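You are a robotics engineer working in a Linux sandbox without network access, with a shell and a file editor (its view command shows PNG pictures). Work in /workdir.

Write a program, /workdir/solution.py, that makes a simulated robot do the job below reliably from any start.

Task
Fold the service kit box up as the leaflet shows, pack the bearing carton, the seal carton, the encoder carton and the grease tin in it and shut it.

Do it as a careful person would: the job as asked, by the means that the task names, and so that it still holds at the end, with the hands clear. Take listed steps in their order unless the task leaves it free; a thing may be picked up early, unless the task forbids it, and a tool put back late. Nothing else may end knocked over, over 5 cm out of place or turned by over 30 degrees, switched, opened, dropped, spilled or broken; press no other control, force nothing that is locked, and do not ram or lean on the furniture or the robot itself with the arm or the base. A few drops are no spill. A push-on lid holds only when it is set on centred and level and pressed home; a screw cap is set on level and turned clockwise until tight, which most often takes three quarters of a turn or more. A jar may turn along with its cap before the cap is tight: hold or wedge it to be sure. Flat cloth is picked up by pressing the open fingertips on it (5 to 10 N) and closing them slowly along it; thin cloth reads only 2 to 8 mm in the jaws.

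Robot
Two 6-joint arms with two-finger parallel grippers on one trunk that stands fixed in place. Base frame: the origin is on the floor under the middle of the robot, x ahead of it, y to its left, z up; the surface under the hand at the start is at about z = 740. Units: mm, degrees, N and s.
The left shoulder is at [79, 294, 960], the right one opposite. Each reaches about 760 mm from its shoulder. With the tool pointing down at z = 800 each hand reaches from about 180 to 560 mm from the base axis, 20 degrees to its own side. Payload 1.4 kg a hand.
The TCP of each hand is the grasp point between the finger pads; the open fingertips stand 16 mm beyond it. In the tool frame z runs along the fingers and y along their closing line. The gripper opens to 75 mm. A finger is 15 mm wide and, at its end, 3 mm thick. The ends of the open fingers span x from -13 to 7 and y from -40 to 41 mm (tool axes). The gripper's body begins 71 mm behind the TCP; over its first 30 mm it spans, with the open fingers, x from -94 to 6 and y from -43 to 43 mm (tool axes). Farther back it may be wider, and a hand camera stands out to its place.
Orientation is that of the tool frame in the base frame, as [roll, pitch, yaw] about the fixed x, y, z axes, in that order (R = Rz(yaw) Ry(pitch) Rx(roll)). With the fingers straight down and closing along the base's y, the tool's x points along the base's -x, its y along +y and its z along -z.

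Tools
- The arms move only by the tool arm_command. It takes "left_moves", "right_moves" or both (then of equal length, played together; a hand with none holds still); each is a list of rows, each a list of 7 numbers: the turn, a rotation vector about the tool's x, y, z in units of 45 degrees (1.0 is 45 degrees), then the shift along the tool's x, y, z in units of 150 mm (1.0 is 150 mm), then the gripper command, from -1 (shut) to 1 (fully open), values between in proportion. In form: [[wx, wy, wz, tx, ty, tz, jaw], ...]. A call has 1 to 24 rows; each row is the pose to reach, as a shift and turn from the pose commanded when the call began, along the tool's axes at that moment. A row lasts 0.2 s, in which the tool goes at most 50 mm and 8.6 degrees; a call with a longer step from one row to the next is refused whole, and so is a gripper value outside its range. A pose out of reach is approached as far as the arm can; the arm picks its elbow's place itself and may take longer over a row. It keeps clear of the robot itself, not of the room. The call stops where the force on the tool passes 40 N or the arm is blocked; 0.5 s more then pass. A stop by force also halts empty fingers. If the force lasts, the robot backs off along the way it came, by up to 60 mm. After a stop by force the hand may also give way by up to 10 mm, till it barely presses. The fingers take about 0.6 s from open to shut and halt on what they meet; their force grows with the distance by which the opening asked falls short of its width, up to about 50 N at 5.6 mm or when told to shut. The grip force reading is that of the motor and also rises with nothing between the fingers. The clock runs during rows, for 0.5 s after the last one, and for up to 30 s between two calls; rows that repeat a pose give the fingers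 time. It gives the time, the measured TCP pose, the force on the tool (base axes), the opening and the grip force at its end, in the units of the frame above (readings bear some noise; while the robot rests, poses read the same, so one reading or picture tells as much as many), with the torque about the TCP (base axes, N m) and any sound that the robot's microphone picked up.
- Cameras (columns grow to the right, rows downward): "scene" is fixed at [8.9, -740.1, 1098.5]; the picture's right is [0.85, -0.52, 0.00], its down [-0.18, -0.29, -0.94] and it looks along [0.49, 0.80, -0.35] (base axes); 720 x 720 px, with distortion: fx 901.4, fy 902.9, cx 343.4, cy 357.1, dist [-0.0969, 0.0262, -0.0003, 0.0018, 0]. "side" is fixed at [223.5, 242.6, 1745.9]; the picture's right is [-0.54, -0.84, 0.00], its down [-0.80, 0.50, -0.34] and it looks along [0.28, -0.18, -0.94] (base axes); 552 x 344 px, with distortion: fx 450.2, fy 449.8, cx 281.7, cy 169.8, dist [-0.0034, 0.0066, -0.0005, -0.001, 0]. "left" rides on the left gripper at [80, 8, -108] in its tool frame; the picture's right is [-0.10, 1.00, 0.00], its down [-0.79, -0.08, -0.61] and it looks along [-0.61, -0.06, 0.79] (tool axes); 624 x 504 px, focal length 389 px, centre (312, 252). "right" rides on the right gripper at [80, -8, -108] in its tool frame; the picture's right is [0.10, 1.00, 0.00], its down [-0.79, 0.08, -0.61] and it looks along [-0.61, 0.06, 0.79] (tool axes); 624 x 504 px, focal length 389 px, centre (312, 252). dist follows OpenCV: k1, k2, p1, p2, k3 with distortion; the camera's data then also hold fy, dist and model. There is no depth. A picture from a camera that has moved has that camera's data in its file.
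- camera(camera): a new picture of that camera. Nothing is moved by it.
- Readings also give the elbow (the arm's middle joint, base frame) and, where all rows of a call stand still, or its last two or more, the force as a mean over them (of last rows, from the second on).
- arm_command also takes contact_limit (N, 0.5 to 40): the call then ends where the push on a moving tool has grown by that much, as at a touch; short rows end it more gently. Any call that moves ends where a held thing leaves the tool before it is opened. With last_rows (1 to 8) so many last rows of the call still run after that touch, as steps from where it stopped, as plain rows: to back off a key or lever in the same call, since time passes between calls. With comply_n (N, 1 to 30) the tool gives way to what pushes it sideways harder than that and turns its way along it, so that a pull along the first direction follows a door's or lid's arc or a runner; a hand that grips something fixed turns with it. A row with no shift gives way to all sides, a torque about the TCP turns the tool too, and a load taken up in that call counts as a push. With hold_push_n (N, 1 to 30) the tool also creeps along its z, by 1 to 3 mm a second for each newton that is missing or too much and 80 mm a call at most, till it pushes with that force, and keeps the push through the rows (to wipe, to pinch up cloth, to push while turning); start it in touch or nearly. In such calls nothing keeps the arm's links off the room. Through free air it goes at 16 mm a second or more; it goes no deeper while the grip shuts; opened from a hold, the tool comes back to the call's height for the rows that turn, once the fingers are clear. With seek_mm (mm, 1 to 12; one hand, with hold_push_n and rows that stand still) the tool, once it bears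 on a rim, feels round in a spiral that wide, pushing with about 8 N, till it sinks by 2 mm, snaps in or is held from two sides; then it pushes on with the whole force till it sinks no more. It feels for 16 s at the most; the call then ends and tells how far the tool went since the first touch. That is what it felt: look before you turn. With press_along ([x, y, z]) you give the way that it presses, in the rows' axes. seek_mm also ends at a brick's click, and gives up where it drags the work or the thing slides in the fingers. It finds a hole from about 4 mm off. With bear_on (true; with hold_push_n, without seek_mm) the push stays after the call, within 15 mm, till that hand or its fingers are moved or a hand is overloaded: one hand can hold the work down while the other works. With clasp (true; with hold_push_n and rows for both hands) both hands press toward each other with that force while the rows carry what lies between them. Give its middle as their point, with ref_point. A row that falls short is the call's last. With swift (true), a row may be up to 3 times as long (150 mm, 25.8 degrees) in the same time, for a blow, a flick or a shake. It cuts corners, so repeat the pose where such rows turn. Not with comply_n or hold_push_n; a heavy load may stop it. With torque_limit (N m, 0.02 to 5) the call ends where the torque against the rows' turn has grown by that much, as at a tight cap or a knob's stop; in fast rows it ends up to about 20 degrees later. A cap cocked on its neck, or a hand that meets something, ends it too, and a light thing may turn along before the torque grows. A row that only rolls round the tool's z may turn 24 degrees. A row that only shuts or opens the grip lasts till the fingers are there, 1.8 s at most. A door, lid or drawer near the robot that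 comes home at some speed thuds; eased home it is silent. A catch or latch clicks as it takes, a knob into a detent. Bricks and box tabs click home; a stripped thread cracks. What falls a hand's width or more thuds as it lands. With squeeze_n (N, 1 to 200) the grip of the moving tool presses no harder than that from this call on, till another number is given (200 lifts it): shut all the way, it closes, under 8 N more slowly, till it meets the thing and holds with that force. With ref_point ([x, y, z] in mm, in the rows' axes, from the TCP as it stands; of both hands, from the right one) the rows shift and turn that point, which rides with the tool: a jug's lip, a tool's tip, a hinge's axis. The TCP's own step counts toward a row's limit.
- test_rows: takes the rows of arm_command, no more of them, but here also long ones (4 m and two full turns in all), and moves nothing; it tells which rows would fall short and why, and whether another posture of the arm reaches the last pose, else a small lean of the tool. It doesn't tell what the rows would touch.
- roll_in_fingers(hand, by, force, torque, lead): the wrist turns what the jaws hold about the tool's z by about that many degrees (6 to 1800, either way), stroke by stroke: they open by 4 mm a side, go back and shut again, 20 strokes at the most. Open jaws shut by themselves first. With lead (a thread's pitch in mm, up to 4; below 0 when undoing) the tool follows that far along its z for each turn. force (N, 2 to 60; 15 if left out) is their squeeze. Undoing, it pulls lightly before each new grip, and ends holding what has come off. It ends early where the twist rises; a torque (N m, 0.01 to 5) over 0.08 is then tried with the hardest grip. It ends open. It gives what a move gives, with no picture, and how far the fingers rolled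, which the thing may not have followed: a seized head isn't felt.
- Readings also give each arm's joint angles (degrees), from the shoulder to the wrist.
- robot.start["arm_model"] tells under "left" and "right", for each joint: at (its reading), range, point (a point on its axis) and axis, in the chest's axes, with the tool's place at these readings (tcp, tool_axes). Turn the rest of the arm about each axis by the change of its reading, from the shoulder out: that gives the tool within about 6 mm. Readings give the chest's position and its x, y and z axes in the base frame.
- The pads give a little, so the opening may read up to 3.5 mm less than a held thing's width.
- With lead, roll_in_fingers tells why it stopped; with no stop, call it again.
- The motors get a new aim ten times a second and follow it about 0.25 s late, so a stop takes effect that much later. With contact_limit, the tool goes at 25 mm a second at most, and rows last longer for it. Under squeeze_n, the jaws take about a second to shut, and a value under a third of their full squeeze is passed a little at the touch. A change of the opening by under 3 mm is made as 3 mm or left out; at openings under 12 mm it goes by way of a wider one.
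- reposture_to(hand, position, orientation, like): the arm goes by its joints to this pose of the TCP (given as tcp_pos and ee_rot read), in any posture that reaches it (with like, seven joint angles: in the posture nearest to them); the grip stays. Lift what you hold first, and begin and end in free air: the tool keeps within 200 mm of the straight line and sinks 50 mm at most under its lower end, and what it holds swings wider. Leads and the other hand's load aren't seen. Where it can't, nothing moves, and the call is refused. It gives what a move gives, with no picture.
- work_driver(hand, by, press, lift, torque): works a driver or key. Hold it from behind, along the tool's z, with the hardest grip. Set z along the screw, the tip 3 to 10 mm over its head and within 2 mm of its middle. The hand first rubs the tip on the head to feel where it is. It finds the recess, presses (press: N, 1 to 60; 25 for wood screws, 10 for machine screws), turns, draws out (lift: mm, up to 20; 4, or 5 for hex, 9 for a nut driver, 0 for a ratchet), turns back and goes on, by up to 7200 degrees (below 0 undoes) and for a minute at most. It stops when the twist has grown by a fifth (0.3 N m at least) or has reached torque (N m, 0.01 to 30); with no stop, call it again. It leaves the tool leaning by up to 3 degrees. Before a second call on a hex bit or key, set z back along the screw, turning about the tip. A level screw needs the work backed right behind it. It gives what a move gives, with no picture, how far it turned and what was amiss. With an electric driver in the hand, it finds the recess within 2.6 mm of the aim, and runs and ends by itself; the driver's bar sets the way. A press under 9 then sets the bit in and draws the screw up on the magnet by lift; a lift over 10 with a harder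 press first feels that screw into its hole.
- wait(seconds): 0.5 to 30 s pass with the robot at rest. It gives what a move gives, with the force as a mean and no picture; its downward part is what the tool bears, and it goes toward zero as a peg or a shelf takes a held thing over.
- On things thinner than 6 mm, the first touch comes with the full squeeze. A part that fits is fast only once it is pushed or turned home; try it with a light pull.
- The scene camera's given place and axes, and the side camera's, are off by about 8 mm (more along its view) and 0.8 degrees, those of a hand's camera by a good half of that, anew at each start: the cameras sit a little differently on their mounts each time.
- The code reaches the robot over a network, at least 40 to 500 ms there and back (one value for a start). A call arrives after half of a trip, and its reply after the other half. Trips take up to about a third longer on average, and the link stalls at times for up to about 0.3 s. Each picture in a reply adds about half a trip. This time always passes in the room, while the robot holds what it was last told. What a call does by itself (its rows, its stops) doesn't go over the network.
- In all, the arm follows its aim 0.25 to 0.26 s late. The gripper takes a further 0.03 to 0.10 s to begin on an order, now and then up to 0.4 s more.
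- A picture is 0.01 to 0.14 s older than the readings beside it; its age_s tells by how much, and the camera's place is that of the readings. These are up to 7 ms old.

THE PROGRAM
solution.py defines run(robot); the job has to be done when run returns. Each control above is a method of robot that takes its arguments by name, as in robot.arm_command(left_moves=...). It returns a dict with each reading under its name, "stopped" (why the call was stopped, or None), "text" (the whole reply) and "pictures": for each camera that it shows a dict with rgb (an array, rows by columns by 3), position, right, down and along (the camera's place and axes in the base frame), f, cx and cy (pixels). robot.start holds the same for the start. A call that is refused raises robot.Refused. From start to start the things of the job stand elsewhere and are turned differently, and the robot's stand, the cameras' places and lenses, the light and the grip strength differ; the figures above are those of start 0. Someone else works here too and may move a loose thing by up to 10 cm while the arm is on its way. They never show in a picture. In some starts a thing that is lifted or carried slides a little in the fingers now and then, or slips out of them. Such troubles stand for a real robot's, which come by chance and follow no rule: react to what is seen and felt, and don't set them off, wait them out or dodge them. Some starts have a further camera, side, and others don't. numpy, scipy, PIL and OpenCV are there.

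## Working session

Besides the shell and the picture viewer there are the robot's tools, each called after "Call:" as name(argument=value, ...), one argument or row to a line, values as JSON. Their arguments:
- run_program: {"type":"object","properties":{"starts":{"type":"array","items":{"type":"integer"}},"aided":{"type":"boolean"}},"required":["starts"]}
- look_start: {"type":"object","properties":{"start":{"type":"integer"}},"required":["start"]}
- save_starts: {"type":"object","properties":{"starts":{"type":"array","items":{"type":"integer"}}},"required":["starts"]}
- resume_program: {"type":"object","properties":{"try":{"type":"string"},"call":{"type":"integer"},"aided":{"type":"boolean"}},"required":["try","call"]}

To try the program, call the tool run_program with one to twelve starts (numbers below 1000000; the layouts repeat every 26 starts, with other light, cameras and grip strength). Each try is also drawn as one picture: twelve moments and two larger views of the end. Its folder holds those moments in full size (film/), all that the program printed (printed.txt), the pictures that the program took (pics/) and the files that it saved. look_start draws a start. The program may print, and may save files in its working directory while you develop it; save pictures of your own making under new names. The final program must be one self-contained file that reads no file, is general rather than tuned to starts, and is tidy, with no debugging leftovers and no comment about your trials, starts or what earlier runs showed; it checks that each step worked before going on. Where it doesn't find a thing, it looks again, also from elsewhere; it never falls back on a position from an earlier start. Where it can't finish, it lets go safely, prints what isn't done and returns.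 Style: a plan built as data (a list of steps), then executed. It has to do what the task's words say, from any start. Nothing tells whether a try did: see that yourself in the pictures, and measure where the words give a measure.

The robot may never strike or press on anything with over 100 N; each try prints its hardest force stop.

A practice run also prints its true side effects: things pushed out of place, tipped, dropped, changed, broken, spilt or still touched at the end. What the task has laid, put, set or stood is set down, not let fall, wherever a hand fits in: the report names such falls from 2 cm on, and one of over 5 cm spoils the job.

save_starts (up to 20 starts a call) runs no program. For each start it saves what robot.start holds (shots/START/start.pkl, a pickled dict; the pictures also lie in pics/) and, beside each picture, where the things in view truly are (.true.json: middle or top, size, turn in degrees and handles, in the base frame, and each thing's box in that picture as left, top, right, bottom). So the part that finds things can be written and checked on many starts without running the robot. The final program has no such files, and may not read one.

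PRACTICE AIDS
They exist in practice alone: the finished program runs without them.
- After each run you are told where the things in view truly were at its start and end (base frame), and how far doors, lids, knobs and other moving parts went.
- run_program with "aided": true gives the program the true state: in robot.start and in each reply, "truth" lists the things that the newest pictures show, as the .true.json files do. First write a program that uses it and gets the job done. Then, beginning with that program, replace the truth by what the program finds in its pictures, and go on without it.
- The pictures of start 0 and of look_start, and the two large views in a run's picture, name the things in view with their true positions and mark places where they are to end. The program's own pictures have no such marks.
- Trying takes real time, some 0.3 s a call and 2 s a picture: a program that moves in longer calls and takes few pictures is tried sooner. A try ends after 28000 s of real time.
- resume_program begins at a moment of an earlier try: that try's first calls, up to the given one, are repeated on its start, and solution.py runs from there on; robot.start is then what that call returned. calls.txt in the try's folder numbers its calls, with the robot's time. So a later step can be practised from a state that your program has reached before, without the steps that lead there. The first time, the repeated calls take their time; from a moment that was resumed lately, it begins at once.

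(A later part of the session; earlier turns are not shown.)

```bash
cd /workdir; ls dev tmp old | head -120; wc -l dev/*.py; cat dev/mk.sh
```

```text
dev:
cal1.py
cal2.py
cal3.py
coll.py
core0.py
dbg.py
exp0.py
fake.py
kin0.py
lg.py
mk.sh
mk0.sh
old_shape.py
p1_math.py
p1b_shape.py
p2_robot.py
p3_box.py
p4_see.py
p5_belief.py
p6_plan.py
p7_job.py
p7b_twist.py
p7c_hem.py
p7d_lid.py
p7e_pack.py
p7f_slide.py
sheet.py
tr.sh
util.py
vis.py
x1.py
x2.py
x3.py

old:
p6_plan.py
p7_job.py
p7b_twist.py
p7c_hem.py
p7d_lid.py
p7e_pack.py
p7f_slide.py

tmp:
022_start17.pkl
022_start43.pkl
a.png
all0.png
all1.png
belief_17.pkl
belief_43.pkl
bev.py
body.txt
c2.py
c3.py
c4.py
ck_102.pkl
ck_116.pkl
ck_118.pkl
ck_152.pkl
ck_159.pkl
ck_166.pkl
ck_174.pkl
ck_194.pkl
ck_206.pkl
ck_233.pkl
ck_242.pkl
ck_25.pkl
ck_259.pkl
ck_334.pkl
ck_358.pkl
ck_365.pkl
ck_366.pkl
ck_368.pkl
ck_372.pkl
ck_379.pkl
ck_38.pkl
ck_382.pkl
ck_385.pkl
ck_406.pkl
ck_421.pkl
ck_425.pkl
ck_435.pkl
ck_442.pkl
ck_460.pkl
ck_486.pkl
ck_487.pkl
ck_584.pkl
ck_590.pkl
ck_591.pkl
ck_592.pkl
ck_601.pkl
ck_604.pkl
ck_607.pkl
ck_608.pkl
ck_615.pkl
ck_616.pkl
ck_619.pkl
ck_62.pkl
ck_624.pkl
ck_627.pkl
ck_75.pkl
ck_76.pkl
ck_77.pkl
ck_89.pkl
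d.py
e.py
lay.png
lay.py
leaf19.png
leaf21.png
log.pkl
map.py
rect.png
s.png
snap_1.pkl
snap_10.pkl
snap_101.pkl
snap_107.pkl
    15 dev/cal1.py
    38 dev/cal2.py
    11 dev/cal3.py
    20 dev/coll.py
    66 dev/core0.py
    39 dev/dbg.py
    55 dev/exp0.py
    25 dev/fake.py
    21 dev/kin0.py
     6 dev/lg.py
    36 dev/old_shape.py
   127 dev/p1_math.py
    43 dev/p1b_shape.py
   180 dev/p2_robot.py
    87 dev/p3_box.py
   153 dev/p4_see.py
   136 dev/p5_belief.py
   160 dev/p6_plan.py
   349 dev/p7_job.py
    55 dev/p7b_twist.py
   176 dev/p7c_hem.py
   180 dev/p7d_lid.py
    49 dev/p7e_pack.py
    34 dev/p7f_slide.py
    16 dev/sheet.py
    26 dev/util.py
    20 dev/vis.py
    46 dev/x1.py
   124 dev/x2.py
    30 dev/x3.py
  2323 total
cd /workdir; (cat dev/p1_math.py dev/p1b_shape.py dev/p2_robot.py dev/p3_box.py dev/p4_see.py dev/p5_belief.py dev/p6_plan.py dev/p7*.py dev/dbg.py dev/x3.py; echo; echo "def work(job):"; sed 's/^/    /'; cat <<G
def run(robot):
    spy=Spy(robot); job=Aided(spy)
    try: work(job)
    except Trouble as e: spy.say('TROUBLE',e); job.look('scene')
    finally: spy.dump()
G
) > solution.py
```

```bash
cd /workdir; cat dev/p1_math.py dev/p1b_shape.py dev/p2_robot.py
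```

```text
import math
import re
from dataclasses import dataclass, field, fields, replace
from itertools import product

import cv2
import numpy as np
from scipy.spatial.transform import Rotation

EX, EY, EZ = np.eye(3)
HANDS = ("left", "right")


# ---------------------------------------------------------------- geometry

def vec(*values):
    return np.array(values, float)


def unit(v):
    return np.asarray(v, float) / np.linalg.norm(v)


def sind(a):
    return np.sin(np.radians(a))


def cosd(a):
    return np.cos(np.radians(a))


def rot(axis, degrees):
    """Rotation matrix about a unit axis; an array of angles gives a stack."""
    x, y, z = axis
    k = np.array([[0, -z, y], [z, 0, -x], [-y, x, 0.0]])
    a = np.radians(degrees)[..., None, None]
    return np.eye(3) + np.sin(a) * k + (1 - np.cos(a)) * (k @ k)


def turn_of(matrix):
    return np.degrees(Rotation.from_matrix(matrix).as_rotvec())


def turned_by(turn):
    return Rotation.from_rotvec(np.radians(turn)).as_matrix()


def wrap(degrees):
    return (degrees + 180.0) % 360.0 - 180.0


def heading(v):
    return math.degrees(math.atan2(v[1], v[0]))


def apply(matrices, vectors):
    return np.einsum("...ij,...j->...i", matrices, vectors)


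def tool_axes(facing, lean=0.0, roll=0.0):
    """Fingers down with the camera side toward the heading `facing`. The hand's body
    then leans toward the camera side by `lean`, and to the left of it by `roll`."""
    return rot(EZ, facing) @ rot(EX, -roll) @ rot(EY, lean) @ np.diag([1.0, -1.0, -1.0])


# -------------------------------------------------------------- kinematics

ARM_BASE = {"left": vec(60, 300, 960), "right": vec(60, -300, 960)}
SHOULDER_OFFSET, UPPER_ARM, WRIST_LINK = 20.0, 264.0, 74.0
FOREARM = vec(245, 0, 60)
WRIST_IN_TOOL = vec(-44, 0, -166.3)
TOOL_AT_REST = np.diag([-1.0, 1.0, -1.0])
JOINT_LOW = vec(-145, -88, 24, -88, -88, -118)
JOINT_HIGH = vec(145, 118, 175, 88, 88, 118)
JOINT_STIFFNESS = vec(80, 80, 80, 20, 10, 10)  # N m / rad


def chain(hand, q):
    """Places and axes of the six joints, and the pose of the TCP."""
    q = np.asarray(q, float)
    r1 = rot(EZ, q[..., 0])
    r2 = r1 @ rot(EY, q[..., 1])
    r3 = r2 @ rot(EY, q[..., 2] - 90)
    r4 = r3 @ rot(EY, q[..., 3] - 90)
    r5 = r4 @ rot(EX, -q[..., 4])
    axes = r5 @ rot(EZ, -q[..., 5]) @ TOOL_AT_REST
    shoulder = ARM_BASE[hand] + SHOULDER_OFFSET * r1[..., 0]
    elbow = shoulder + UPPER_ARM * r2[..., 2]
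    knuckle = elbow + r3 @ FOREARM
    wrist = knuckle - WRIST_LINK * r4[..., 2]
    places = np.stack([ARM_BASE[hand] + 0 * wrist, shoulder, elbow, knuckle, wrist, wrist], -2)
    pitch = r1[..., 1]
    spins = np.stack([r1[..., 2], pitch, pitch, pitch, -r4[..., 0], -r5[..., 2]], -2)
    return places, spins, wrist - axes @ WRIST_IN_TOOL, axes


def forward(hand, q):
    return chain(hand, q)[2:]


def inverse(hand, tcp, axes):
    """Joint angles for a pose. Beyond reach the elbow angle runs on below its range."""
    w = tcp + axes @ WRIST_IN_TOOL - ARM_BASE[hand]
    q1 = np.degrees(np.arctan2(w[..., 1], w[..., 0]))
    m = rot(EZ, -q1) @ axes @ TOOL_AT_REST
    q5 = np.degrees(np.arcsin(np.clip(m[..., 1, 2], -1, 1)))
    pitch = np.degrees(np.arctan2(m[..., 0, 2], m[..., 2, 2]))
    q6 = np.degrees(np.arctan2(-m[..., 1, 0], m[..., 1, 1]))
    out = np.hypot(w[..., 0], w[..., 1]) - SHOULDER_OFFSET + WRIST_LINK * sind(pitch)
    up = w[..., 2] + WRIST_LINK * cosd(pitch)
    fore, span = np.linalg.norm(FOREARM), np.hypot(out, up)
    cos_bend = (span ** 2 - UPPER_ARM ** 2 - fore ** 2) / (2 * UPPER_ARM * fore)
    bend = np.degrees(np.arccos(np.clip(cos_bend, -1, 1)))
    q2 = np.degrees(np.arctan2(out, up) - np.arctan2(fore * sind(bend), UPPER_ARM + fore * cosd(bend)))
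    q3 = bend + heading(FOREARM[::2])
    q4 = wrap(pitch + 180 - q2 - q3)
    return np.stack([q1, q2, q3 - np.maximum(span - UPPER_ARM - fore, 0) / 3, q4, q5, q6], -1)


def joint_room(q):
    """Degrees left to the nearest end of a joint's range."""
    return np.minimum(q - JOINT_LOW, JOINT_HIGH - q).min(-1)


def joint_torques(hand, q, point, force, moment):
    places, spins = chain(hand, q)[:2]
    return apply(np.cross(spins, point[..., None, :] - places), force) / 1000 + apply(spins, moment)


# ------------------------------------------------------ the robot's shape
# The arm is a string of balls. Finger and hand balls are given as x, (y,) z, radius in the tool frame.

TIP_BALLS = np.array([(1, 13, 2), (3, 3, 3), (-12, 4, 3), (2, -8, 4), (-22, -6, 4)], float)
FINGER_BALLS = np.array([(1, -19, 5), (-1, -31, 7), (-4, -46, 10), (-36, -18, 5), (-52, -30, 6),
                         (-70, -42, 7), (-87, -48, 8), (-22, -30, 7), (-30, -46, 10), (-55, -48, 9)], float)
HAND_BALLS = np.array([(x, y, -78, 14) for x in (-80, -56, -32, -8) for y in (-30, 0, 30)]
                      + [(-44, 0, z, 32) for z in (-112, -140, -168)]
                      + [(15, 0, -128, 10), (48, 0, -128, 10), (84, 0, -124, 22)], float)
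JAW_BALLS = np.array([(x, s, z, r) for group in (TIP_BALLS, FINGER_BALLS) for x, z, r in group for s in (-1, 1)])
RADII = np.r_[JAW_BALLS[:, 3], HAND_BALLS[:, 3], [36] * 3, [30] * 2, [38], [31] * 6, [40] * 2, [35] * 6]
TIPS, FINGERS, HAND, UPPER = np.s_[:10], np.s_[10:30], np.s_[:51], np.s_[-8:]
BEYOND_TIPS, BEYOND_FINGERS, BELOW_ELBOW = np.s_[10:], np.s_[30:], np.s_[:54]
OUTERMOST = np.r_[2, 3, 14, 15, 22, 23, 30, 32, 33, 35, 36, 38, 39, 41:59]


def balls(hand, q, jaw):
    places, spins, tcp, axes = chain(hand, q)
    shoulder, elbow, knuckle, wrist = (places[..., k, :] for k in (1, 2, 3, 4))
    out = -spins[..., 4, :]
    crank = elbow + rot(EZ, q[..., 0]) @ rot(EY, q[..., 1] + q[..., 2] - 90) @ vec(60, 0, 60)
    tool = np.broadcast_to(np.vstack([JAW_BALLS, HAND_BALLS])[:, :3], q.shape[:-1] + (48, 3)).copy()
    tool[..., :30, 1] *= np.asarray(jaw)[..., None] / 2 + JAW_BALLS[:, 3]
    arm = [wrist + d * out for d in (10, 42, 72)] + [wrist + 60 * out + s * (knuckle - wrist - 60 * out) for s in (0.35, 0.7)]
    arm += [knuckle + s * (crank - knuckle) for s in np.arange(7) / 7] + [crank]
    arm += [elbow + s * (shoulder - elbow) for s in np.arange(7) / 6]
    return np.concatenate([tool @ np.swapaxes(axes, -1, -2) + tcp[..., None, :], np.stack(arm, -2)], -2)


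def ball_gaps(a, b, part_a=np.s_[:], part_b=np.s_[:]):
    """The narrowest gap between two strings of balls."""
    a, b = a[..., part_a, :].astype(np.float32), b[..., part_b, :].astype(np.float32)
    squares = (a * a).sum(-1)[..., None] + (b * b).sum(-1)[..., None, :] - 2 * a @ np.swapaxes(b, -1, -2)
    return (np.sqrt(np.maximum(squares, 0)) - (RADII[part_a, None] + RADII[part_b]).astype(np.float32)).min((-1, -2))


def trunk_gap(points):
    """The gap to the space that the robot keeps free round its stand."""
    front = np.where(np.arange(len(RADII)) < len(JAW_BALLS), 176, 160)[BELOW_ELBOW]
    ahead, above = points[..., BELOW_ELBOW, 0] - front, points[..., BELOW_ELBOW, 2] - 920
    return (np.hypot(np.maximum(ahead, 0), np.maximum(above, 0)) - RADII[BELOW_ELBOW]).min(-1)


# ------------------------------------------------------------------ motion

OPEN, TIP = 75.0, 16.0
WORK_MIDDLE = vec(400, 0, 750)


def true_pose(hand, q, error):
    """The TCP's pose, given the errors of the six readings and of the arm's mount."""
    tcp, axes = forward(hand, q + error[:6])
    tilt = turned_by(error[9:12])
    return (tcp - WORK_MIDDLE) @ tilt.T + WORK_MIDDLE + error[6:9], tilt @ axes


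class Trouble(Exception):
    """A step did not go as planned."""


@dataclass
class Goal:
    """A point of the tool, where it is to be, and the force it is to exert there."""
    point: np.ndarray
    axes: np.ndarray
    jaw: float
    offset: np.ndarray = field(default_factory=lambda: vec(0, 0, TIP))
    force: np.ndarray = field(default_factory=lambda: np.zeros(3))
    moment: np.ndarray = field(default_factory=lambda: np.zeros(3))

    @property
    def tcp(self):
        return self.point - apply(self.axes, self.offset)

    @classmethod
    def stack(cls, goals):
        return cls(*(np.array([getattr(g, f.name) for g in goals], float) for f in fields(cls)))

    def slack(self, **changes):
        return replace(self, force=0 * self.force, moment=0 * self.moment, **changes)

    def shifted(self, by, **changes):
        return replace(self, point=self.point + by, **changes)

    def toward(self, other, share):
        mix = lambda a, b: a + (b - a) * share
        offset = mix(self.offset, other.offset)
        axes = self.axes @ turned_by(turn_of(self.axes.T @ other.axes) * share)
        return Goal(mix(self.point, other.point), axes, mix(self.jaw, other.jaw), offset,
                    mix(self.force, other.force), mix(self.moment, other.moment))


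class Arm:
    """One arm: what it was last told, what it reads, and how far the readings are off."""

    def __init__(self, name, reply):
        self.name = name
        self.error = np.zeros(12)
        self.read(reply)
        self.commanded = (self.read_tcp, self.read_axes)
        self.jaw = min(self.width, OPEN)
        self.settle()

    def read(self, reply):
        get = lambda key: np.array(reply[f"{self.name}_{key}"], float)
        self.read_tcp = get("tcp_pos")
        self.read_axes = Rotation.from_euler("xyz", get("ee_rot"), degrees=True).as_matrix()
        self.q = inverse(self.name, self.read_tcp, self.read_axes)
        self.width, self.grip = float(get("grip_width")), float(get("finger_force"))
        self.load = get("ft_force")

    def pose(self):
        return true_pose(self.name, self.q, self.error)

    def at(self, offset=(0, 0, TIP)):
        tcp, axes = self.pose()
        return tcp + axes @ np.asarray(offset, float)

    def settle(self):
        """Take the commanded pose as the start of the next path."""
        tcp, axes = true_pose(self.name, inverse(self.name, *self.commanded), self.error)
        self.goal = Goal(tcp + TIP * axes[:, 2], axes, self.jaw)

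    def joints_for(self, goal):
        back = turned_by(-self.error[9:])
        tcp, point = ((p - WORK_MIDDLE - self.error[6:9]) @ back.T + WORK_MIDDLE for p in (goal.tcp, goal.point))
        q = inverse(self.name, tcp, back @ goal.axes)
        torques = joint_torques(self.name, q, point, goal.force, goal.moment)
        return q - self.error[:6] + np.degrees(torques / JOINT_STIFFNESS)

    def exerted(self, offset=(0, 0, TIP)):
        """Force at a point of the tool that best explains how the arm trails its command."""
        torques = np.radians(inverse(self.name, *self.commanded) - self.q) * JOINT_STIFFNESS
        places, spins, tcp, axes = chain(self.name, self.q)
        levers = np.cross(spins, tcp + axes @ np.asarray(offset, float) - places) / 1000
        trust = vec(1, 1, 1, 4, 4, 4)
        return np.linalg.lstsq(levers * trust[:, None], torques * trust, rcond=None)[0]


class Body:
    """Both arms and the cameras."""

    def __init__(self, robot):
        self.robot = robot
        self.reply = robot.start
        self.arms = {h: Arm(h, robot.start) for h in HANDS}
        self.sounds = []

    def picture(self, camera):
        return self.robot.camera(camera=camera)["pictures"][camera]

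    def paced(self, stops, step, turn):
        """Rows through the stops, given as (joint angles, jaw) per hand, none of them too long."""
        rows = {h: [(inverse(h, *self.arms[h].commanded), self.arms[h].jaw)] for h in stops}
        for k in range(max(map(len, stops.values()))):
            legs = {h: (rows[h][-1], s[min(k, len(s) - 1)]) for h, s in stops.items()}
            count = 1
            for h, ((a, _), (b, _)) in legs.items():
                tcp, axes = forward(h, np.clip(np.linspace(a, b, 21), JOINT_LOW, JOINT_HIGH))
                turns = turn_of(axes[:-1].transpose(0, 2, 1) @ axes[1:])
                count = max(count, math.ceil(20 * np.linalg.norm(np.diff(tcp, axis=0), axis=1).max() / step),
                            math.ceil(20 * np.linalg.norm(turns, axis=1).max() / turn))
            for h, ((a, jaw_a), (b, jaw_b)) in legs.items():
                rows[h] += zip(np.linspace(a, b, count + 1)[1:], np.linspace(jaw_a, jaw_b, count + 1)[1:])
        return {h: r[1:] for h, r in rows.items()}

    def play(self, stops, step=45.0, turn=8.0, carrying=False, **options):
        """Run the hands through their stops together. True if they got to the end."""
        while all(stops.values()):
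            rows, moves, last = self.paced(stops, step, turn), {}, {}
            for h, r in rows.items():
                tcp0, axes0 = self.arms[h].commanded
                moves[f"{h}_moves"] = []
                for q, jaw in r[:24]:
                    tcp, axes = forward(h, np.clip(q, JOINT_LOW, JOINT_HIGH))
                    row = [*turn_of(axes0.T @ axes) / 45, *axes0.T @ (tcp - tcp0) / 150,
                           np.clip(2 * jaw / OPEN - 1, -1, 1)]
                    moves[f"{h}_moves"].append([float(x) for x in row])
                    last[h] = (tcp, axes), jaw
            self.reply = reply = self.robot.arm_command(**moves, **options)
            self.sounds += re.findall(r"click|thud|crack", "".join(re.findall(r"heard:.*", reply["text"])))
            short = [h for h in rows if f"{h} hand out of reach" in reply["text"]]
            for h, arm in self.arms.items():
                arm.read(reply)
                if h in rows:
                    arm.commanded, arm.jaw = last[h]
                    if reply["stopped"] or h in short:
                        arm.commanded = (arm.read_tcp, arm.read_axes)
            slipped = re.search(r"row (\d+).*held thing left", reply["stopped"] or "")
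            if short or reply["stopped"] and (carrying or not slipped):
                for h in rows:
                    self.arms[h].settle()
                return False
            done = min(int(slipped[1]), len(r) - 1) if slipped else 24
            stops = {h: r[done:] for h, r in rows.items()}
        return True

    def follow(self, paths, step=30.0, turn=6.0, hold=0, **options):
        """Move the hands through their goals together, on straight lines."""
        stops = {h: [] for h in paths}
        for k in range(max(map(len, paths.values()))):
            legs = {h: (self.arms[h].goal, p[min(k, len(p) - 1)]) for h, p in paths.items()}
            count = 1
            for h, (a, b) in legs.items():
                (p0, r0), (p1, r1) = (forward(h, self.arms[h].joints_for(g)) for g in (a, b))
                count = max(count, math.ceil(np.linalg.norm(p1 - p0) / step),
                            math.ceil(np.linalg.norm(turn_of(r0.T @ r1)) / turn))
            for h, (a, b) in legs.items():
                goals = [a.toward(b, (i + 1) / count) for i in range(count)]
                stops[h] += [(self.arms[h].joints_for(g), g.jaw) for g in goals]
                self.arms[h].goal = b
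        return self.play({h: s + s[-1:] * hold for h, s in stops.items()}, 48.0, 8.4, **options)

    def move(self, hand, *goals, **options):
        return self.follow({hand: goals}, **options)

    def swing(self, targets):
        """Move the hands to goals through free air, joint by joint."""
        for h, goal in targets.items():
            self.arms[h].goal = goal
        return self.play({h: [(self.arms[h].joints_for(g), g.jaw)] for h, g in targets.items()})
```

```bash
cd /workdir; cat dev/p3_box.py dev/p6_plan.py
```

```text
# ---------------------------------------------------------- the box's shape
# Box frame: origin in the middle of the floor, u across, v toward the lid.

TABLE, CARD = 740.0, 3.0
HALF_U, HALF_V, WALL = 91.5, 81.6, 53.0
EAR_V, ROLL_V, LID_V, FLAP_V, WING_U = 78.2, 141.5, 134.6, 287.4, 87.0


@dataclass
class Panel:
    parent: str
    pivot: np.ndarray
    axis: np.ndarray
    outline: np.ndarray


def make_panels():
    def panel(parent, pivot, axis, outline):
        points = np.array([(*p, 0) for p in outline], float)
        if np.cross(points, np.roll(points, -1, 0))[:, 2].sum() < 0:
            points = points[::-1]
        return Panel(parent, vec(*pivot, 0), np.asarray(axis, float), points)

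    def both_halves(half):
        return half + [(-u, v) for u, v in reversed(half)]

    panels = {
        "floor": panel("", (0, 0), EX, both_halves([(HALF_U, -HALF_V), (HALF_U, HALF_V)])),
        "front": panel("floor", (0, -HALF_V), -EX, both_halves([(HALF_U, -HALF_V), (HALF_U, -LID_V)])),
        "top": panel("front", (0, -LID_V), -EX, both_halves([(89, -LID_V), (89, -ROLL_V)])),
        "inner": panel("top", (0, -ROLL_V), -EX, both_halves(
            [(89, -ROLL_V), (86.5, -192.2), (68, -192.2), (66, -195), (36, -195), (34, -192.2)])),
        "back": panel("floor", (0, HALF_V), EX, both_halves([(HALF_U, HALF_V), (HALF_U, LID_V)])),
        "lid": panel("back", (0, LID_V), EX, both_halves([(WING_U, LID_V), (WING_U, FLAP_V)])),
        "flap": panel("lid", (0, FLAP_V), EX, both_halves([(82, FLAP_V), (70, 331.8)])),
    }
    ear = [(94, EAR_V), (142.6, EAR_V), (142.6, 118.7), (132.6, 139), (94, 139)]
    wing = [(WING_U, 140.5), (102.5, 148), (119, 167.2), (130.8, 192), (130.8, 264.5), (WING_U, 282)]
    for s, mark in ((1, "+"), (-1, "-")):
        side = [(HALF_U, -EAR_V), (HALF_U + WALL, -EAR_V), (HALF_U + WALL, EAR_V), (HALF_U, EAR_V)]
        panels["side" + mark] = panel("floor", (s * HALF_U, 0), -s * EY, [(s * u, v) for u, v in side])
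        panels["wing" + mark] = panel("lid", (s * WING_U, 0), -s * EY, [(s * u, v) for u, v in wing])
        for t, end in ((-1, "front"), (1, "back")):
            panels[f"{end} ear{mark}"] = panel("side" + mark, (0, t * EAR_V), t * EX, [(s * u, t * v) for u, v in ear])
    return panels


PANELS = make_panels()


@dataclass
class Box:
    """Where the box lies and how far each crease is folded."""
    centre: np.ndarray
    yaw: float
    angles: dict = field(default_factory=lambda: dict.fromkeys(PANELS, 0.0))

    @property
    def axes(self):
        return rot(EZ, self.yaw)

    def at(self, u, v, height=0.0):
        """A place given from the floor's upper face."""
        return vec(*self.centre, TABLE + CARD) + self.axes @ vec(u, v, height)

    def folded(self, angles):
        return replace(self, angles={**self.angles, **angles})

    def frames(self):
        out = {"": (self.axes, vec(*self.centre, TABLE + CARD / 2))}
        for name, p in PANELS.items():
            (r, t), own = out[p.parent], rot(p.axis, self.angles[name])
            out[name] = r @ own, t + r @ (p.pivot - own @ p.pivot)
        return out

    def on(self, name, u, v, height=0.0):
        """Where a point of the flat blank has gone with its panel."""
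        r, t = self.frames()[name]
        return r @ vec(u, v, height) + t

    def slabs(self):
        """Both faces of each panel, as corner lists."""
        frames = self.frames()
        return {n: np.array([(p.outline + k * CARD / 2 * EZ) @ frames[n][0].T + frames[n][1] for k in (1, -1)])
                for n, p in PANELS.items()}


# ---------------------------------------------------------------- planning

@dataclass
class Block:
    """Something in the room that the arms keep clear of."""
    centre: np.ndarray
    axes: np.ndarray
    half: np.ndarray

    def gaps(self, points):
        beyond = np.maximum(np.abs((points - self.centre) @ self.axes) - self.half, 0)
        return np.sqrt((beyond * beyond).sum(-1))


def panel_blocks(box, without=()):
    blocks = []
    for name, (r, t) in list(box.frames().items())[1:]:
        low, high = PANELS[name].outline.min(0), PANELS[name].outline.max(0)
        if name not in without:
            blocks.append(Block(r @ (low + high) / 2 + t, r, (high - low + CARD * EZ) / 2))
    return blocks


@dataclass
class Way:
    """One way for a hand to do its part: the poses it passes, and how unwelcome the way is."""
    hand: str
    goals: list
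    cost: float = 0.0
    detail: object = None
    balls: np.ndarray = None


def unease(gap, scale=8.0):
    """Small where there is room to spare, and prohibitive where there is none."""
    return np.exp(-np.maximum(gap, 0) / scale) * 3 + (gap < 0) * (10 - gap)


PROHIBITIVE, MOST_GIVE = 10.0, 115.0
REST = {"left": vec(5, 8, 88, 80, 0, 0), "right": vec(-5, 8, 88, 80, 0, 0)}


def other(hand):
    return HANDS[1 - HANDS.index(hand)]


def self_unease(told):
    return unease(trunk_gap(told) - 6) + unease(ball_gaps(told, told, HAND, UPPER) - 10)


def room_unease(points, blocks, part=BEYOND_TIPS):
    points, radii = points[..., part, :], RADII[part]
    gaps = points[..., 2] - TABLE
    for block in blocks:
        gaps = np.minimum(gaps, block.gaps(points))
    return unease((gaps - radii).min(-1) - 2, 5.0)


def off_table(points, edge):
    """Whether a fingertip that is to bear on the table is beyond its edge."""
    return ((points[..., TIPS, 2] < TABLE + 8) & (points[..., TIPS, 0] < edge + 4)).any((-1, -2))


def strain(arm, goals):
    """How near the joints come to their ends, and the arm to being blocked, over a row of goals."""
    told, slack = arm.joints_for(goals), arm.joints_for(goals.slack())
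    room = np.minimum(joint_room(told), joint_room(slack)).min(-1)
    give = np.linalg.norm(forward(arm.name, told)[0] - forward(arm.name, slack)[0], axis=-1).max(-1)
    return unease(room - 3, 6.0) + unease(MOST_GIVE - give, 10.0), told


def stacked(ways):
    return Goal.stack([Goal.stack(w.goals) for w in ways])


def rank(body, ways, blocks, edge, most=300):
    """The ways that are in reach and clear of everything, the best first."""
    ranked = []
    for hand in HANDS:
        own = [w for w in ways if w.hand == hand]
        if not own:
            continue
        goals = stacked(own)
        cost, told = strain(body.arms[hand], goals)
        cost += [w.cost for w in own]
        keep = np.array([k for k in np.argsort(cost)[:2 * most] if cost[k] < PROHIBITIVE], int)
        if len(keep):
            points = [balls(hand, q[keep], goals.jaw[keep]) for q in (told, inverse(hand, goals.tcp, goals.axes))]
            cost = cost[keep] + self_unease(points[0]).max(1) + room_unease(points[1], blocks).max(1)
            cost += PROHIBITIVE * off_table(points[1], edge)
            ranked += [replace(own[k], cost=c, balls=np.concatenate([p, q]))
                       for k, c, p, q in zip(keep, cost, *points) if c < PROHIBITIVE]
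    return sorted(ranked, key=lambda w: w.cost)[:most]


def strain_elsewhere(arm, ways, box, places):
    """The least strain on an arm if the box, and its ways with it, lay at each of the places (x, y, yaw)."""
    own = [w for w in ways if w.hand == arm.name]
    own = own[::len(own) // 60 | 1]
    goals, costs = stacked(own), []
    for part in np.array_split(places, len(places) // 60 + 1):
        turn = rot(EZ, part[:, 2] - box.yaw)[:, None, None]
        point = apply(turn, goals.point - vec(*box.centre, 0)) + (part * (1, 1, 0))[:, None, None]
        moved = Goal(point, turn @ goals.axes, goals.jaw, goals.offset, apply(turn, goals.force), apply(turn, goals.moment))
        costs.append((strain(arm, moved)[0] + [w.cost for w in own]).min(1))
    return np.concatenate(costs)


def best_pair(workers, helpers, extra):
    """The two ways, one for each hand, that go together best."""
    best, lowest = None, np.inf
    for worker in workers:
        costs = np.array([worker.cost + w.cost + extra(worker, w) if w.hand != worker.hand else np.inf for w in helpers])
        able = np.nonzero(costs < min(lowest, PROHIBITIVE))[0]
        if len(able):
            theirs = np.array([helpers[k].balls for k in able])
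            gaps = np.min([ball_gaps(own, theirs, OUTERMOST, OUTERMOST) for own in worker.balls], (0, 2))
            costs = costs[able] + unease(gaps - 10, 12.0)
            if costs.min() < min(lowest, PROHIBITIVE):
                helper, lowest = helpers[able[costs.argmin()]], costs.min()
                best = replace(worker, cost=lowest - helper.cost), helper
    if best is None:
        raise Trouble("the two hands do not both get there")
    return best


def route(body, hand, end, jaw, blocks):
    """Joint angles to pass on a clear way to `end`, or None."""
    arm, idle = body.arms[hand], body.arms[other(hand)]
    start, chance = inverse(hand, *arm.commanded), np.random.default_rng(0)
    still = balls(idle.name, np.array([idle.q, inverse(idle.name, *idle.commanded)]), vec(idle.jaw, idle.jaw))

    def trouble(q):
        told, true = balls(hand, q, jaw), balls(hand, q + arm.error[:6], jaw) + arm.error[6:9]
        crowding = unease(ball_gaps(told[..., None, :, :], still, OUTERMOST, OUTERMOST).min(-1) - 12)
        return self_unease(told) + crowding + room_unease(true, blocks, np.s_[:])

    def excess(q):
        """Only near its ends may the way be as tight as they are."""
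        allowed = 1.5
        for tight, pose in zip(trouble(np.array([start, end])), (start, end)):
            near = np.linalg.norm(forward(hand, q)[0] - forward(hand, pose)[0], axis=-1) < 25
            allowed = np.maximum(allowed, (tight + 0.5) * near)
        return trouble(q) - allowed

    raised = lambda q, by: q + by * vec(0, -1, 0.1, 0.9, 0, 0)
    tries = [[(start, end)], [(raised(start, a), raised(end, b)) for a, b in product((6, 12, 20, 30), repeat=2)]]
    for spread in (8, 12, 25, 40):
        tries.append([tuple(raised(q, 14) + chance.normal(0, spread, 6) * (0.7, 0.5, 0.6, 0.8, 0.7, 1) for q in (start, end))
                      for _ in range(30)])
    for vias in tries:
        corners = np.clip([(start, *via, end) for via in vias], JOINT_LOW + 1, JOINT_HIGH - 1)
        worst = excess(np.linspace(corners[:, :-1], corners[:, 1:], 12, axis=2)).max((1, 2))
        length = np.abs(np.diff(corners, axis=1)).max(2).sum(1)
        for k in np.argsort(worst + length / 60):
            if worst[k] <= 0 and excess(np.linspace(corners[k, :-1], corners[k, 1:], 60, axis=1)).max() <= 0.3:
                return [q for q, before in zip(corners[k, 1:], corners[k]) if np.abs(q - before).max() > 0.1] or [end]
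    return None
```

```bash
cd /workdir; cat dev/p7_job.py
```

```text
# ----------------------------------------------------------------- the job

class Job:
    """The robot, what it believes about the room, and the moves that all steps share."""

    def __init__(self, robot):
        self.body = Body(robot)
        self.arms = self.body.arms
        self.belief = Belief(self.body)
        self.things, self.held, self.edge = {}, {}, 0.0

    @property
    def box(self):
        return self.belief.box

    def blocks(self, without=(), box=None):
        things = [block for name, block in self.things.items() if name not in without]
        return panel_blocks(box or self.box, without) + things

    def go(self, hand, end, jaw):
        """The jaws close before the way, or open after it."""
        arm, held = self.arms[hand], self.held.get(hand)
        blocks, narrow = [replace(b, half=b.half + 22 * bool(held)) for b in self.blocks([held])], min(jaw, arm.jaw)
        way = route(self.body, hand, end, arm.width if held else narrow, blocks)
        if way is None:
            return False
        stops = [(inverse(hand, *arm.commanded), narrow)] * int(narrow < arm.jaw) + [(q, narrow) for q in way] + [(end, jaw)] * int(narrow < jaw)
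        if not self.body.play({hand: stops}, carrying=bool(held)):
            raise Trouble(f"the {hand} arm was stopped on its way")
        arm.settle()
        return True

    def rest(self, hand):
        if np.abs(inverse(hand, *self.arms[hand].commanded) - REST[hand]).max() > 1 and not self.go(hand, REST[hand], OPEN):
            raise Trouble(f"the {hand} arm has no clear way back")

    def travel(self, hand, goal):
        """Through free air to a goal."""
        end = self.arms[hand].joints_for(goal)
        if not self.go(hand, end, goal.jaw):
            self.rest(hand)
            if not self.go(hand, end, goal.jaw):
                raise Trouble(f"the {hand} arm has no clear way there")
        self.arms[hand].goal = goal

    def make_room(self, way):
        """Take the other arm back if it stands near where this one is to work."""
        idle = self.arms[other(way.hand)]
        if ball_gaps(way.balls, balls(idle.name, idle.q, idle.jaw)).min() < 70:
            self.rest(idle.name)

    def move(self, hand, *goals, **options):
        self.follow({hand: goals}, **options)

    def follow(self, paths, **options):
        if not self.body.follow(paths, **options):
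            raise Trouble(self.body.reply["stopped"] or "a pose was out of reach")

    def aim(self, hand, goal, within=1.2):
        """Go to a goal and take out what the joints' friction leaves. Returns that correction."""
        arm, told = self.arms[hand], goal
        self.move(hand, goal, step=20)
        for _ in range(2):
            miss = goal.point - arm.at(goal.offset)
            if np.linalg.norm(miss) < within:
                break
            told = told.shifted(0.8 * miss, axes=turned_by(0.6 * turn_of(goal.axes @ arm.pose()[1].T)) @ told.axes)
            self.move(hand, told)
        return told.point - goal.point

    def plan(self, ways, box, without=()):
        ways = rank(self.body, ways, self.blocks(without, box), self.edge)
        if not ways:
            raise Trouble("it is out of reach")
        return ways


# ------------------------------------------------------------ holding down

def tip_point(lean, across=0.0):
    """The corner of the fingertips that touches first."""
    return vec(np.interp(lean, (-5, 5), (-5, 6)), across, TIP)


def pin_ways(box, spots, weight, push=np.zeros(3)):
    """Ways to press the open fingertips on one of the spots of a panel that lies flat."""
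    ways = []
    for facing, lean in product(range(0, 360, 24), (-20, 0, 18, 32, 43)):
        axes = tool_axes(facing, lean)
        for (u, v), hand in product(spots, HANDS):
            down = Goal(box.at(u, v), axes, OPEN, tip_point(lean), -weight * EZ)
            ways.append(Way(hand, [down, bracing(down, push), down.slack().shifted(75 * EZ)], 0.3 * abs(lean - 10) / 30, (u, v)))
    return ways


def pin(job, way):
    down = way.goals[0]
    job.travel(way.hand, way.goals[-1])
    job.move(way.hand, down.slack().shifted(8 * EZ), down.slack(), down, step=20)
    landed = job.arms[way.hand].at(down.offset)
    if abs(landed[2] - down.point[2]) > 9:
        raise Trouble("the holding hand did not land on the card")
    return replace(down, point=vec(*landed[:2], down.point[2]))


def unpin(job, hand, down):
    job.move(hand, down.slack(), down.slack().shifted(75 * EZ), step=40)


def bracing(down, force):
    """The holding hand's goal while the other one pushes on the box with `force`."""
    return replace(down, force=down.force - 0.7 * force * (1, 1, 0))


# ----------------------------------------------------------------- creases

def crease_moment(name, angle):
    """N mm that it takes to fold a crease this far."""
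    length = np.ptp(PANELS[name].outline @ PANELS[name].axis)
    stiffness = 0.025 if name == "top" else 0.04 if PANELS[name].axis[0] else 0.092
    return length * min(stiffness * min(angle, 0.38 * angle + 10.5), 2.0)


def family(name):
    """A panel and all that hang on it."""
    return [n for k, n in enumerate(PANELS) if CARRIED_BY[k, list(PANELS).index(name)]]


class Crease:
    """A place on a crease, and the hand's stance over it: jaws across the crease."""

    def __init__(self, box, name, along, camera=1, lean=0.0):
        panel = PANELS[name]
        r, t = box.frames()[panel.parent]
        self.name, self.stance, self.camera, self.lean = name, (along, camera, lean), camera, lean
        self.point = r @ (panel.pivot + along * np.abs(panel.axis)) + t
        self.axis, self.up = r @ panel.axis, r[:, 2]
        self.out = np.cross(self.up, self.axis)
        self.upright = np.column_stack([camera * self.axis, -camera * self.out, -self.up]) @ rot(EY, -lean)

    def ray(self, angle):
        return self.out * cosd(angle) + self.up * sind(angle)

    def axes(self, roll):
        """The hand's body rolls toward the inside of the fold."""
        return rot(self.axis, roll) @ self.upright

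    def inner_tip(self, width):
        return tip_point(self.lean, self.camera * width / 2)

    def outer_tip(self, width):
        return tip_point(self.lean, -self.camera * width / 2)


def stances(box, name, places, leans=(-25, -10, 0, 15, 30, 42)):
    for along, camera, lean in product(places, (1, -1), leans):
        yield Crease(box, name, along, camera, lean), 0.4 * abs(lean - 10) / 30


def flap_of(name):
    """How far a panel's edge is from its crease, and the places along the crease where it can be worked."""
    return {"side": (WALL, (-55, -28, 0, 28, 55)), "wing": (43.8, (205, 228, 250)), "flap": (44.4, (-30, 0, 30))}[name[:4]]


# -------------------------------------------- starting a fold with two hands

def lift_path(crease, begin, end):
    """The outer finger's pad pushes on the panel's edge and takes it up."""
    length = flap_of(crease.name)[0]

    def goal(angle, pushing):
        force = crease_moment(crease.name, angle) / length * crease.ray(angle + 90) * (angle > begin)
        if begin < 8:
            point, roll = crease.point + length * crease.ray(angle) - 1.5 * crease.ray(angle + 90), angle * 0.4 - 6
            force = force - 12 * crease.ray(angle) + 2 * crease.up
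        else:
            below = min(length * sind(begin) - 3, 14)
            point, roll = crease.point + length * crease.ray(angle) - below * crease.up, angle * 0.1 - 5
            force = force - (9 * crease.ray(angle) if angle > begin else 4 * crease.out)
        return Goal(point, crease.axes(roll), OPEN, crease.outer_tip(OPEN), force * pushing)

    beside = goal(begin, 0).shifted(7 * crease.out)
    return [beside] + [goal(angle, 1) for angle in np.linspace(begin, end, 7)]


def lift_ways(job, box, name):
    ways = []
    for (crease, cost), hand in product(stances(box, name, flap_of(name)[1]), HANDS):
        path = lift_path(crease, 0, 55)
        ways.append(Way(hand, [path[0].shifted(50 * EZ), path[0], path[1], path[-1], lift_path(crease, 15, 80)[-1]], cost, crease))
    spots = [(-np.sign(PANELS[name].pivot[0]) * u, v) for u in (15, 65) for v in (-55, -20, 20, 55)]
    off_line = lambda worker, helper: ((helper.goals[0].point - worker.detail.point) @ crease.axis / 45) ** 2
    return best_pair(job.plan(ways, box, family(name))[:30], job.plan(pin_ways(box, spots, 21, -13 * crease.out), box), off_line)


def lift_edge(job, worker, helper):
    """One hand holds the blank down, the other takes the panel's edge up."""
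    hand, name = worker.hand, worker.detail.name
    job.note("lift", name, hand, worker.detail.stance, "%.1f %.1f" % (worker.cost, helper.cost), helper.detail)
    job.make_room(helper)
    down = pin(job, helper)
    job.travel(hand, worker.goals[0])
    job.look(hand)
    for _ in range(5):
        begin, crease = job.box.angles[name], Crease(job.box, name, *worker.detail.stance)
        if begin > 30:
            break
        beside, *path = lift_path(crease, begin, 55 if begin < 8 else 80)
        shift = job.aim(hand, beside.shifted(6 * EZ)) * (1, 1, 0)
        weight = -4 * EZ * (begin < 8)
        touch = path[0].shifted(shift, force=weight - 3 * crease.out)
        job.move(hand, beside.shifted(shift, force=weight), touch, step=8)
        job.note("touch", hand, crease)
        path = [replace(path[0], force=path[0].force * (1, 1, 0) + weight)] + path
        job.follow({hand: [g.shifted(shift) for g in path], helper.hand: [bracing(down, g.force) for g in path]}, step=25)
        job.note("up", hand, crease)
        job.follow({hand: [path[-1].slack(), replace(worker.goals[0], point=beside.point + 45 * EZ + 10 * crease.out)], helper.hand: [down]}, step=45)
        job.look(hand, {name: (begin - 5, 90)})
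    unpin(job, helper.hand, down)


# --------------------------------------------- starting a fold with one hand

def over_foot(crease, foot, height, roll=0.0):
    return Goal(foot + height * crease.up, crease.axes(roll), OPEN, crease.inner_tip(OPEN))


def pinch_path(crease, inside, begin, weight=27.0):
    """The inner finger stands on the parent panel. The outer one is squeezed to the panel's
    edge and takes it up as the hand rolls."""
    length, foot, path = flap_of(crease.name)[0], crease.point - inside * crease.out + CARD / 2 * crease.up, []
    below = min(length * sind(begin), 12)
    for angle in np.arange(begin, 90, 6):
        span = crease.point + length * crease.ray(angle) - CARD / 2 * crease.ray(angle + 90) - foot
        width = math.sqrt(span @ span - below ** 2)
        roll = math.degrees(math.atan2(span @ crease.up, span @ crease.out) - math.atan2(below, width))
        lift = crease_moment(crease.name, angle - 0.7 * begin) / length * crease.ray(angle + 90)
        if roll < (32 if begin < 8 else 45):
            path.append(Goal(foot, crease.axes(roll), 0, crease.inner_tip(width), -weight * crease.up, np.cross(span, lift) / 1000))
    return [replace(path[0], moment=np.cross(12 * crease.out, path[0].force) / 1000)] + path[1:]


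def pinch_ways(job, box, name):
    (length, places), ways = flap_of(name), []
    for (crease, cost), hand in product(stances(box, name, places), HANDS):
        path = [replace(g, jaw=length + 20) for g in pinch_path(crease, OPEN - length - 7, 10)]
        ways.append(Way(hand, [over_foot(crease, path[0].point, h, -2.3) for h in (70, 0)] + [path[0], path[1], path[-1]], cost, crease))
    return job.plan(ways, box, family(name))[:1]


def pinch_up(job, way):
    hand, arm, name = way.hand, job.arms[way.hand], way.detail.name
    length = flap_of(name)[0]
    job.note("pinch", name, hand, way.detail.stance, "%.1f" % way.cost)
    job.make_room(way)
    job.travel(hand, way.goals[0])
    job.look(hand)
    for _ in range(5):
        begin, crease = job.box.angles[name], Crease(job.box, name, *way.detail.stance)
        if begin > 30:
            break
        foot = pinch_path(crease, OPEN - length * cosd(begin) - 7, begin)[0].point
        shift = job.aim(hand, over_foot(crease, foot, 8 + length * sind(begin), -2.3)) * (1, 1, 0)
        stand = over_foot(crease, foot + shift, 0, -2.3)
        both = replace(stand, force=-13 * crease.up, moment=np.cross(30 * crease.out, -13 * crease.up) / 1000)
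        job.move(hand, stand, both, step=12)
        job.move(hand, replace(both, jaw=0, offset=crease.inner_tip(OPEN - 6)), hold=2, squeeze_n=5)
        job.note("touch", hand, crease)
        path = pinch_path(crease, arm.width - length * cosd(begin), begin)
        shift = (arm.at(crease.inner_tip(arm.width)) - path[0].point) * (1, 1, 0)
        path = [g.shifted(shift) for g in path]
        job.move(hand, path[0])
        job.move(hand, *path, turn=8, step=45, squeeze_n=18)
        job.note("roll", hand, crease)
        foot = arm.at(crease.inner_tip(arm.width))
        job.move(hand, replace(over_foot(crease, foot, 0, 15), force=-5 * crease.up), over_foot(crease, foot, 8), over_foot(crease, foot, 70))
        job.look(hand, {name: (begin - 5, 80)})


# ---------------------------------------------------------- setting a crease

SPRING_BACK = 0.65  # the share of a fold beyond its elastic part that stays


def overfold(rest):
    """How far a crease has to go for it to spring back to `rest`."""
    return rest / SPRING_BACK + 17


def fold_path(crease, inside, begin, end):
    """The inner finger stands on the parent panel. The jaws close on the panel, first on its edge and then
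    on its outer face, so that their opening sets its angle."""
    length, foot, path = flap_of(crease.name)[0], crease.point - inside * crease.out + CARD / 2 * crease.up, []
    for angle in np.linspace(begin, end, 9):
        roll = np.interp(angle, (begin, max(begin + 35, 110), 150, 172), (0, 38, 38, 30))
        line, face = crease.ray(roll), crease.ray(angle - 90)
        width = ((crease.point - foot) @ face + CARD / 2) / (line @ face) + 1.5 * sind(roll)
        if angle - roll < 90:
            width = (crease.point + length * crease.ray(angle) + CARD / 2 * face - foot) @ line
        width, (weight, pull) = min(width, OPEN), (20, 3) if angle < 115 else (16, 5)
        path.append(Goal(foot, crease.axes(roll), width - 1.5, crease.inner_tip(width), -weight * crease.up - pull * crease.out))
    return path


def reach_in(name, angle):
    """How far inside the crease the inner finger can stand while the outer one clears the panel's edge."""
    return min(OPEN - 8 - flap_of(name)[0] * cosd(angle), 48)


def fold_ways(job, box, name):
    ways = []
    for (crease, cost), hand in product(stances(box, name, flap_of(name)[1]), HANDS):
        first, last = (fold_path(crease, reach_in(name, begin), begin, 150) for begin in (35, 75))
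        ways.append(Way(hand, [over_foot(crease, first[0].point, 70), first[0], first[-1], last[0], last[-1]], cost, crease))
    return job.plan(ways, box, family(name))[:1]


def fold_over(job, way, rest):
    """Fold a panel that has been started far enough for it to stay at `rest`."""
    hand, arm, name, end = way.hand, job.arms[way.hand], way.detail.name, overfold(rest)
    job.note("fold", name, hand, way.detail.stance, "%.1f" % way.cost)
    job.make_room(way)
    job.travel(hand, way.goals[0])
    job.look(hand)
    for _ in range(4):
        begin, crease = job.box.angles[name], Crease(job.box, name, *way.detail.stance)
        if begin > rest - 4:
            break
        inside = reach_in(name, begin)
        until = end if inside > 42 else min(end, 135)
        foot = fold_path(crease, inside, begin, until)[0].point
        shift = job.aim(hand, over_foot(crease, foot, flap_of(name)[0] * sind(begin) + 8)) * (1, 1, 0)
        stand = over_foot(crease, foot + shift, 0)
        job.move(hand, stand, replace(stand, force=-10 * crease.up), step=15, hold=1)
        landed = arm.at(stand.offset)
        path = fold_path(crease, (crease.point - landed) @ crease.out, begin, until)
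        path = [g.shifted(crease.axis * ((landed - g.point) @ crease.axis)) for g in path]
        job.note("stand", hand, crease)
        job.move(hand, path[0], *path, hold=3, squeeze_n=30)
        job.note("to %.0f w%.1f" % (until, path[-1].jaw), hand, crease)
        back = [replace(g, force=g.force * share) for g, share in zip(path[-2::-2], (0.9, 0.7, 0.5))]
        foot = path[0].point
        job.move(hand, *back, replace(over_foot(crease, foot, 0), force=-4 * crease.up),
                 *(over_foot(crease, foot + 6 * crease.out, height) for height in (10, 75)))
        job.look(hand, {name: (begin - 5, 110)})
        if until == end:
            end = min(end + 0.8 * (rest - job.box.angles[name]) / SPRING_BACK, 172)
```

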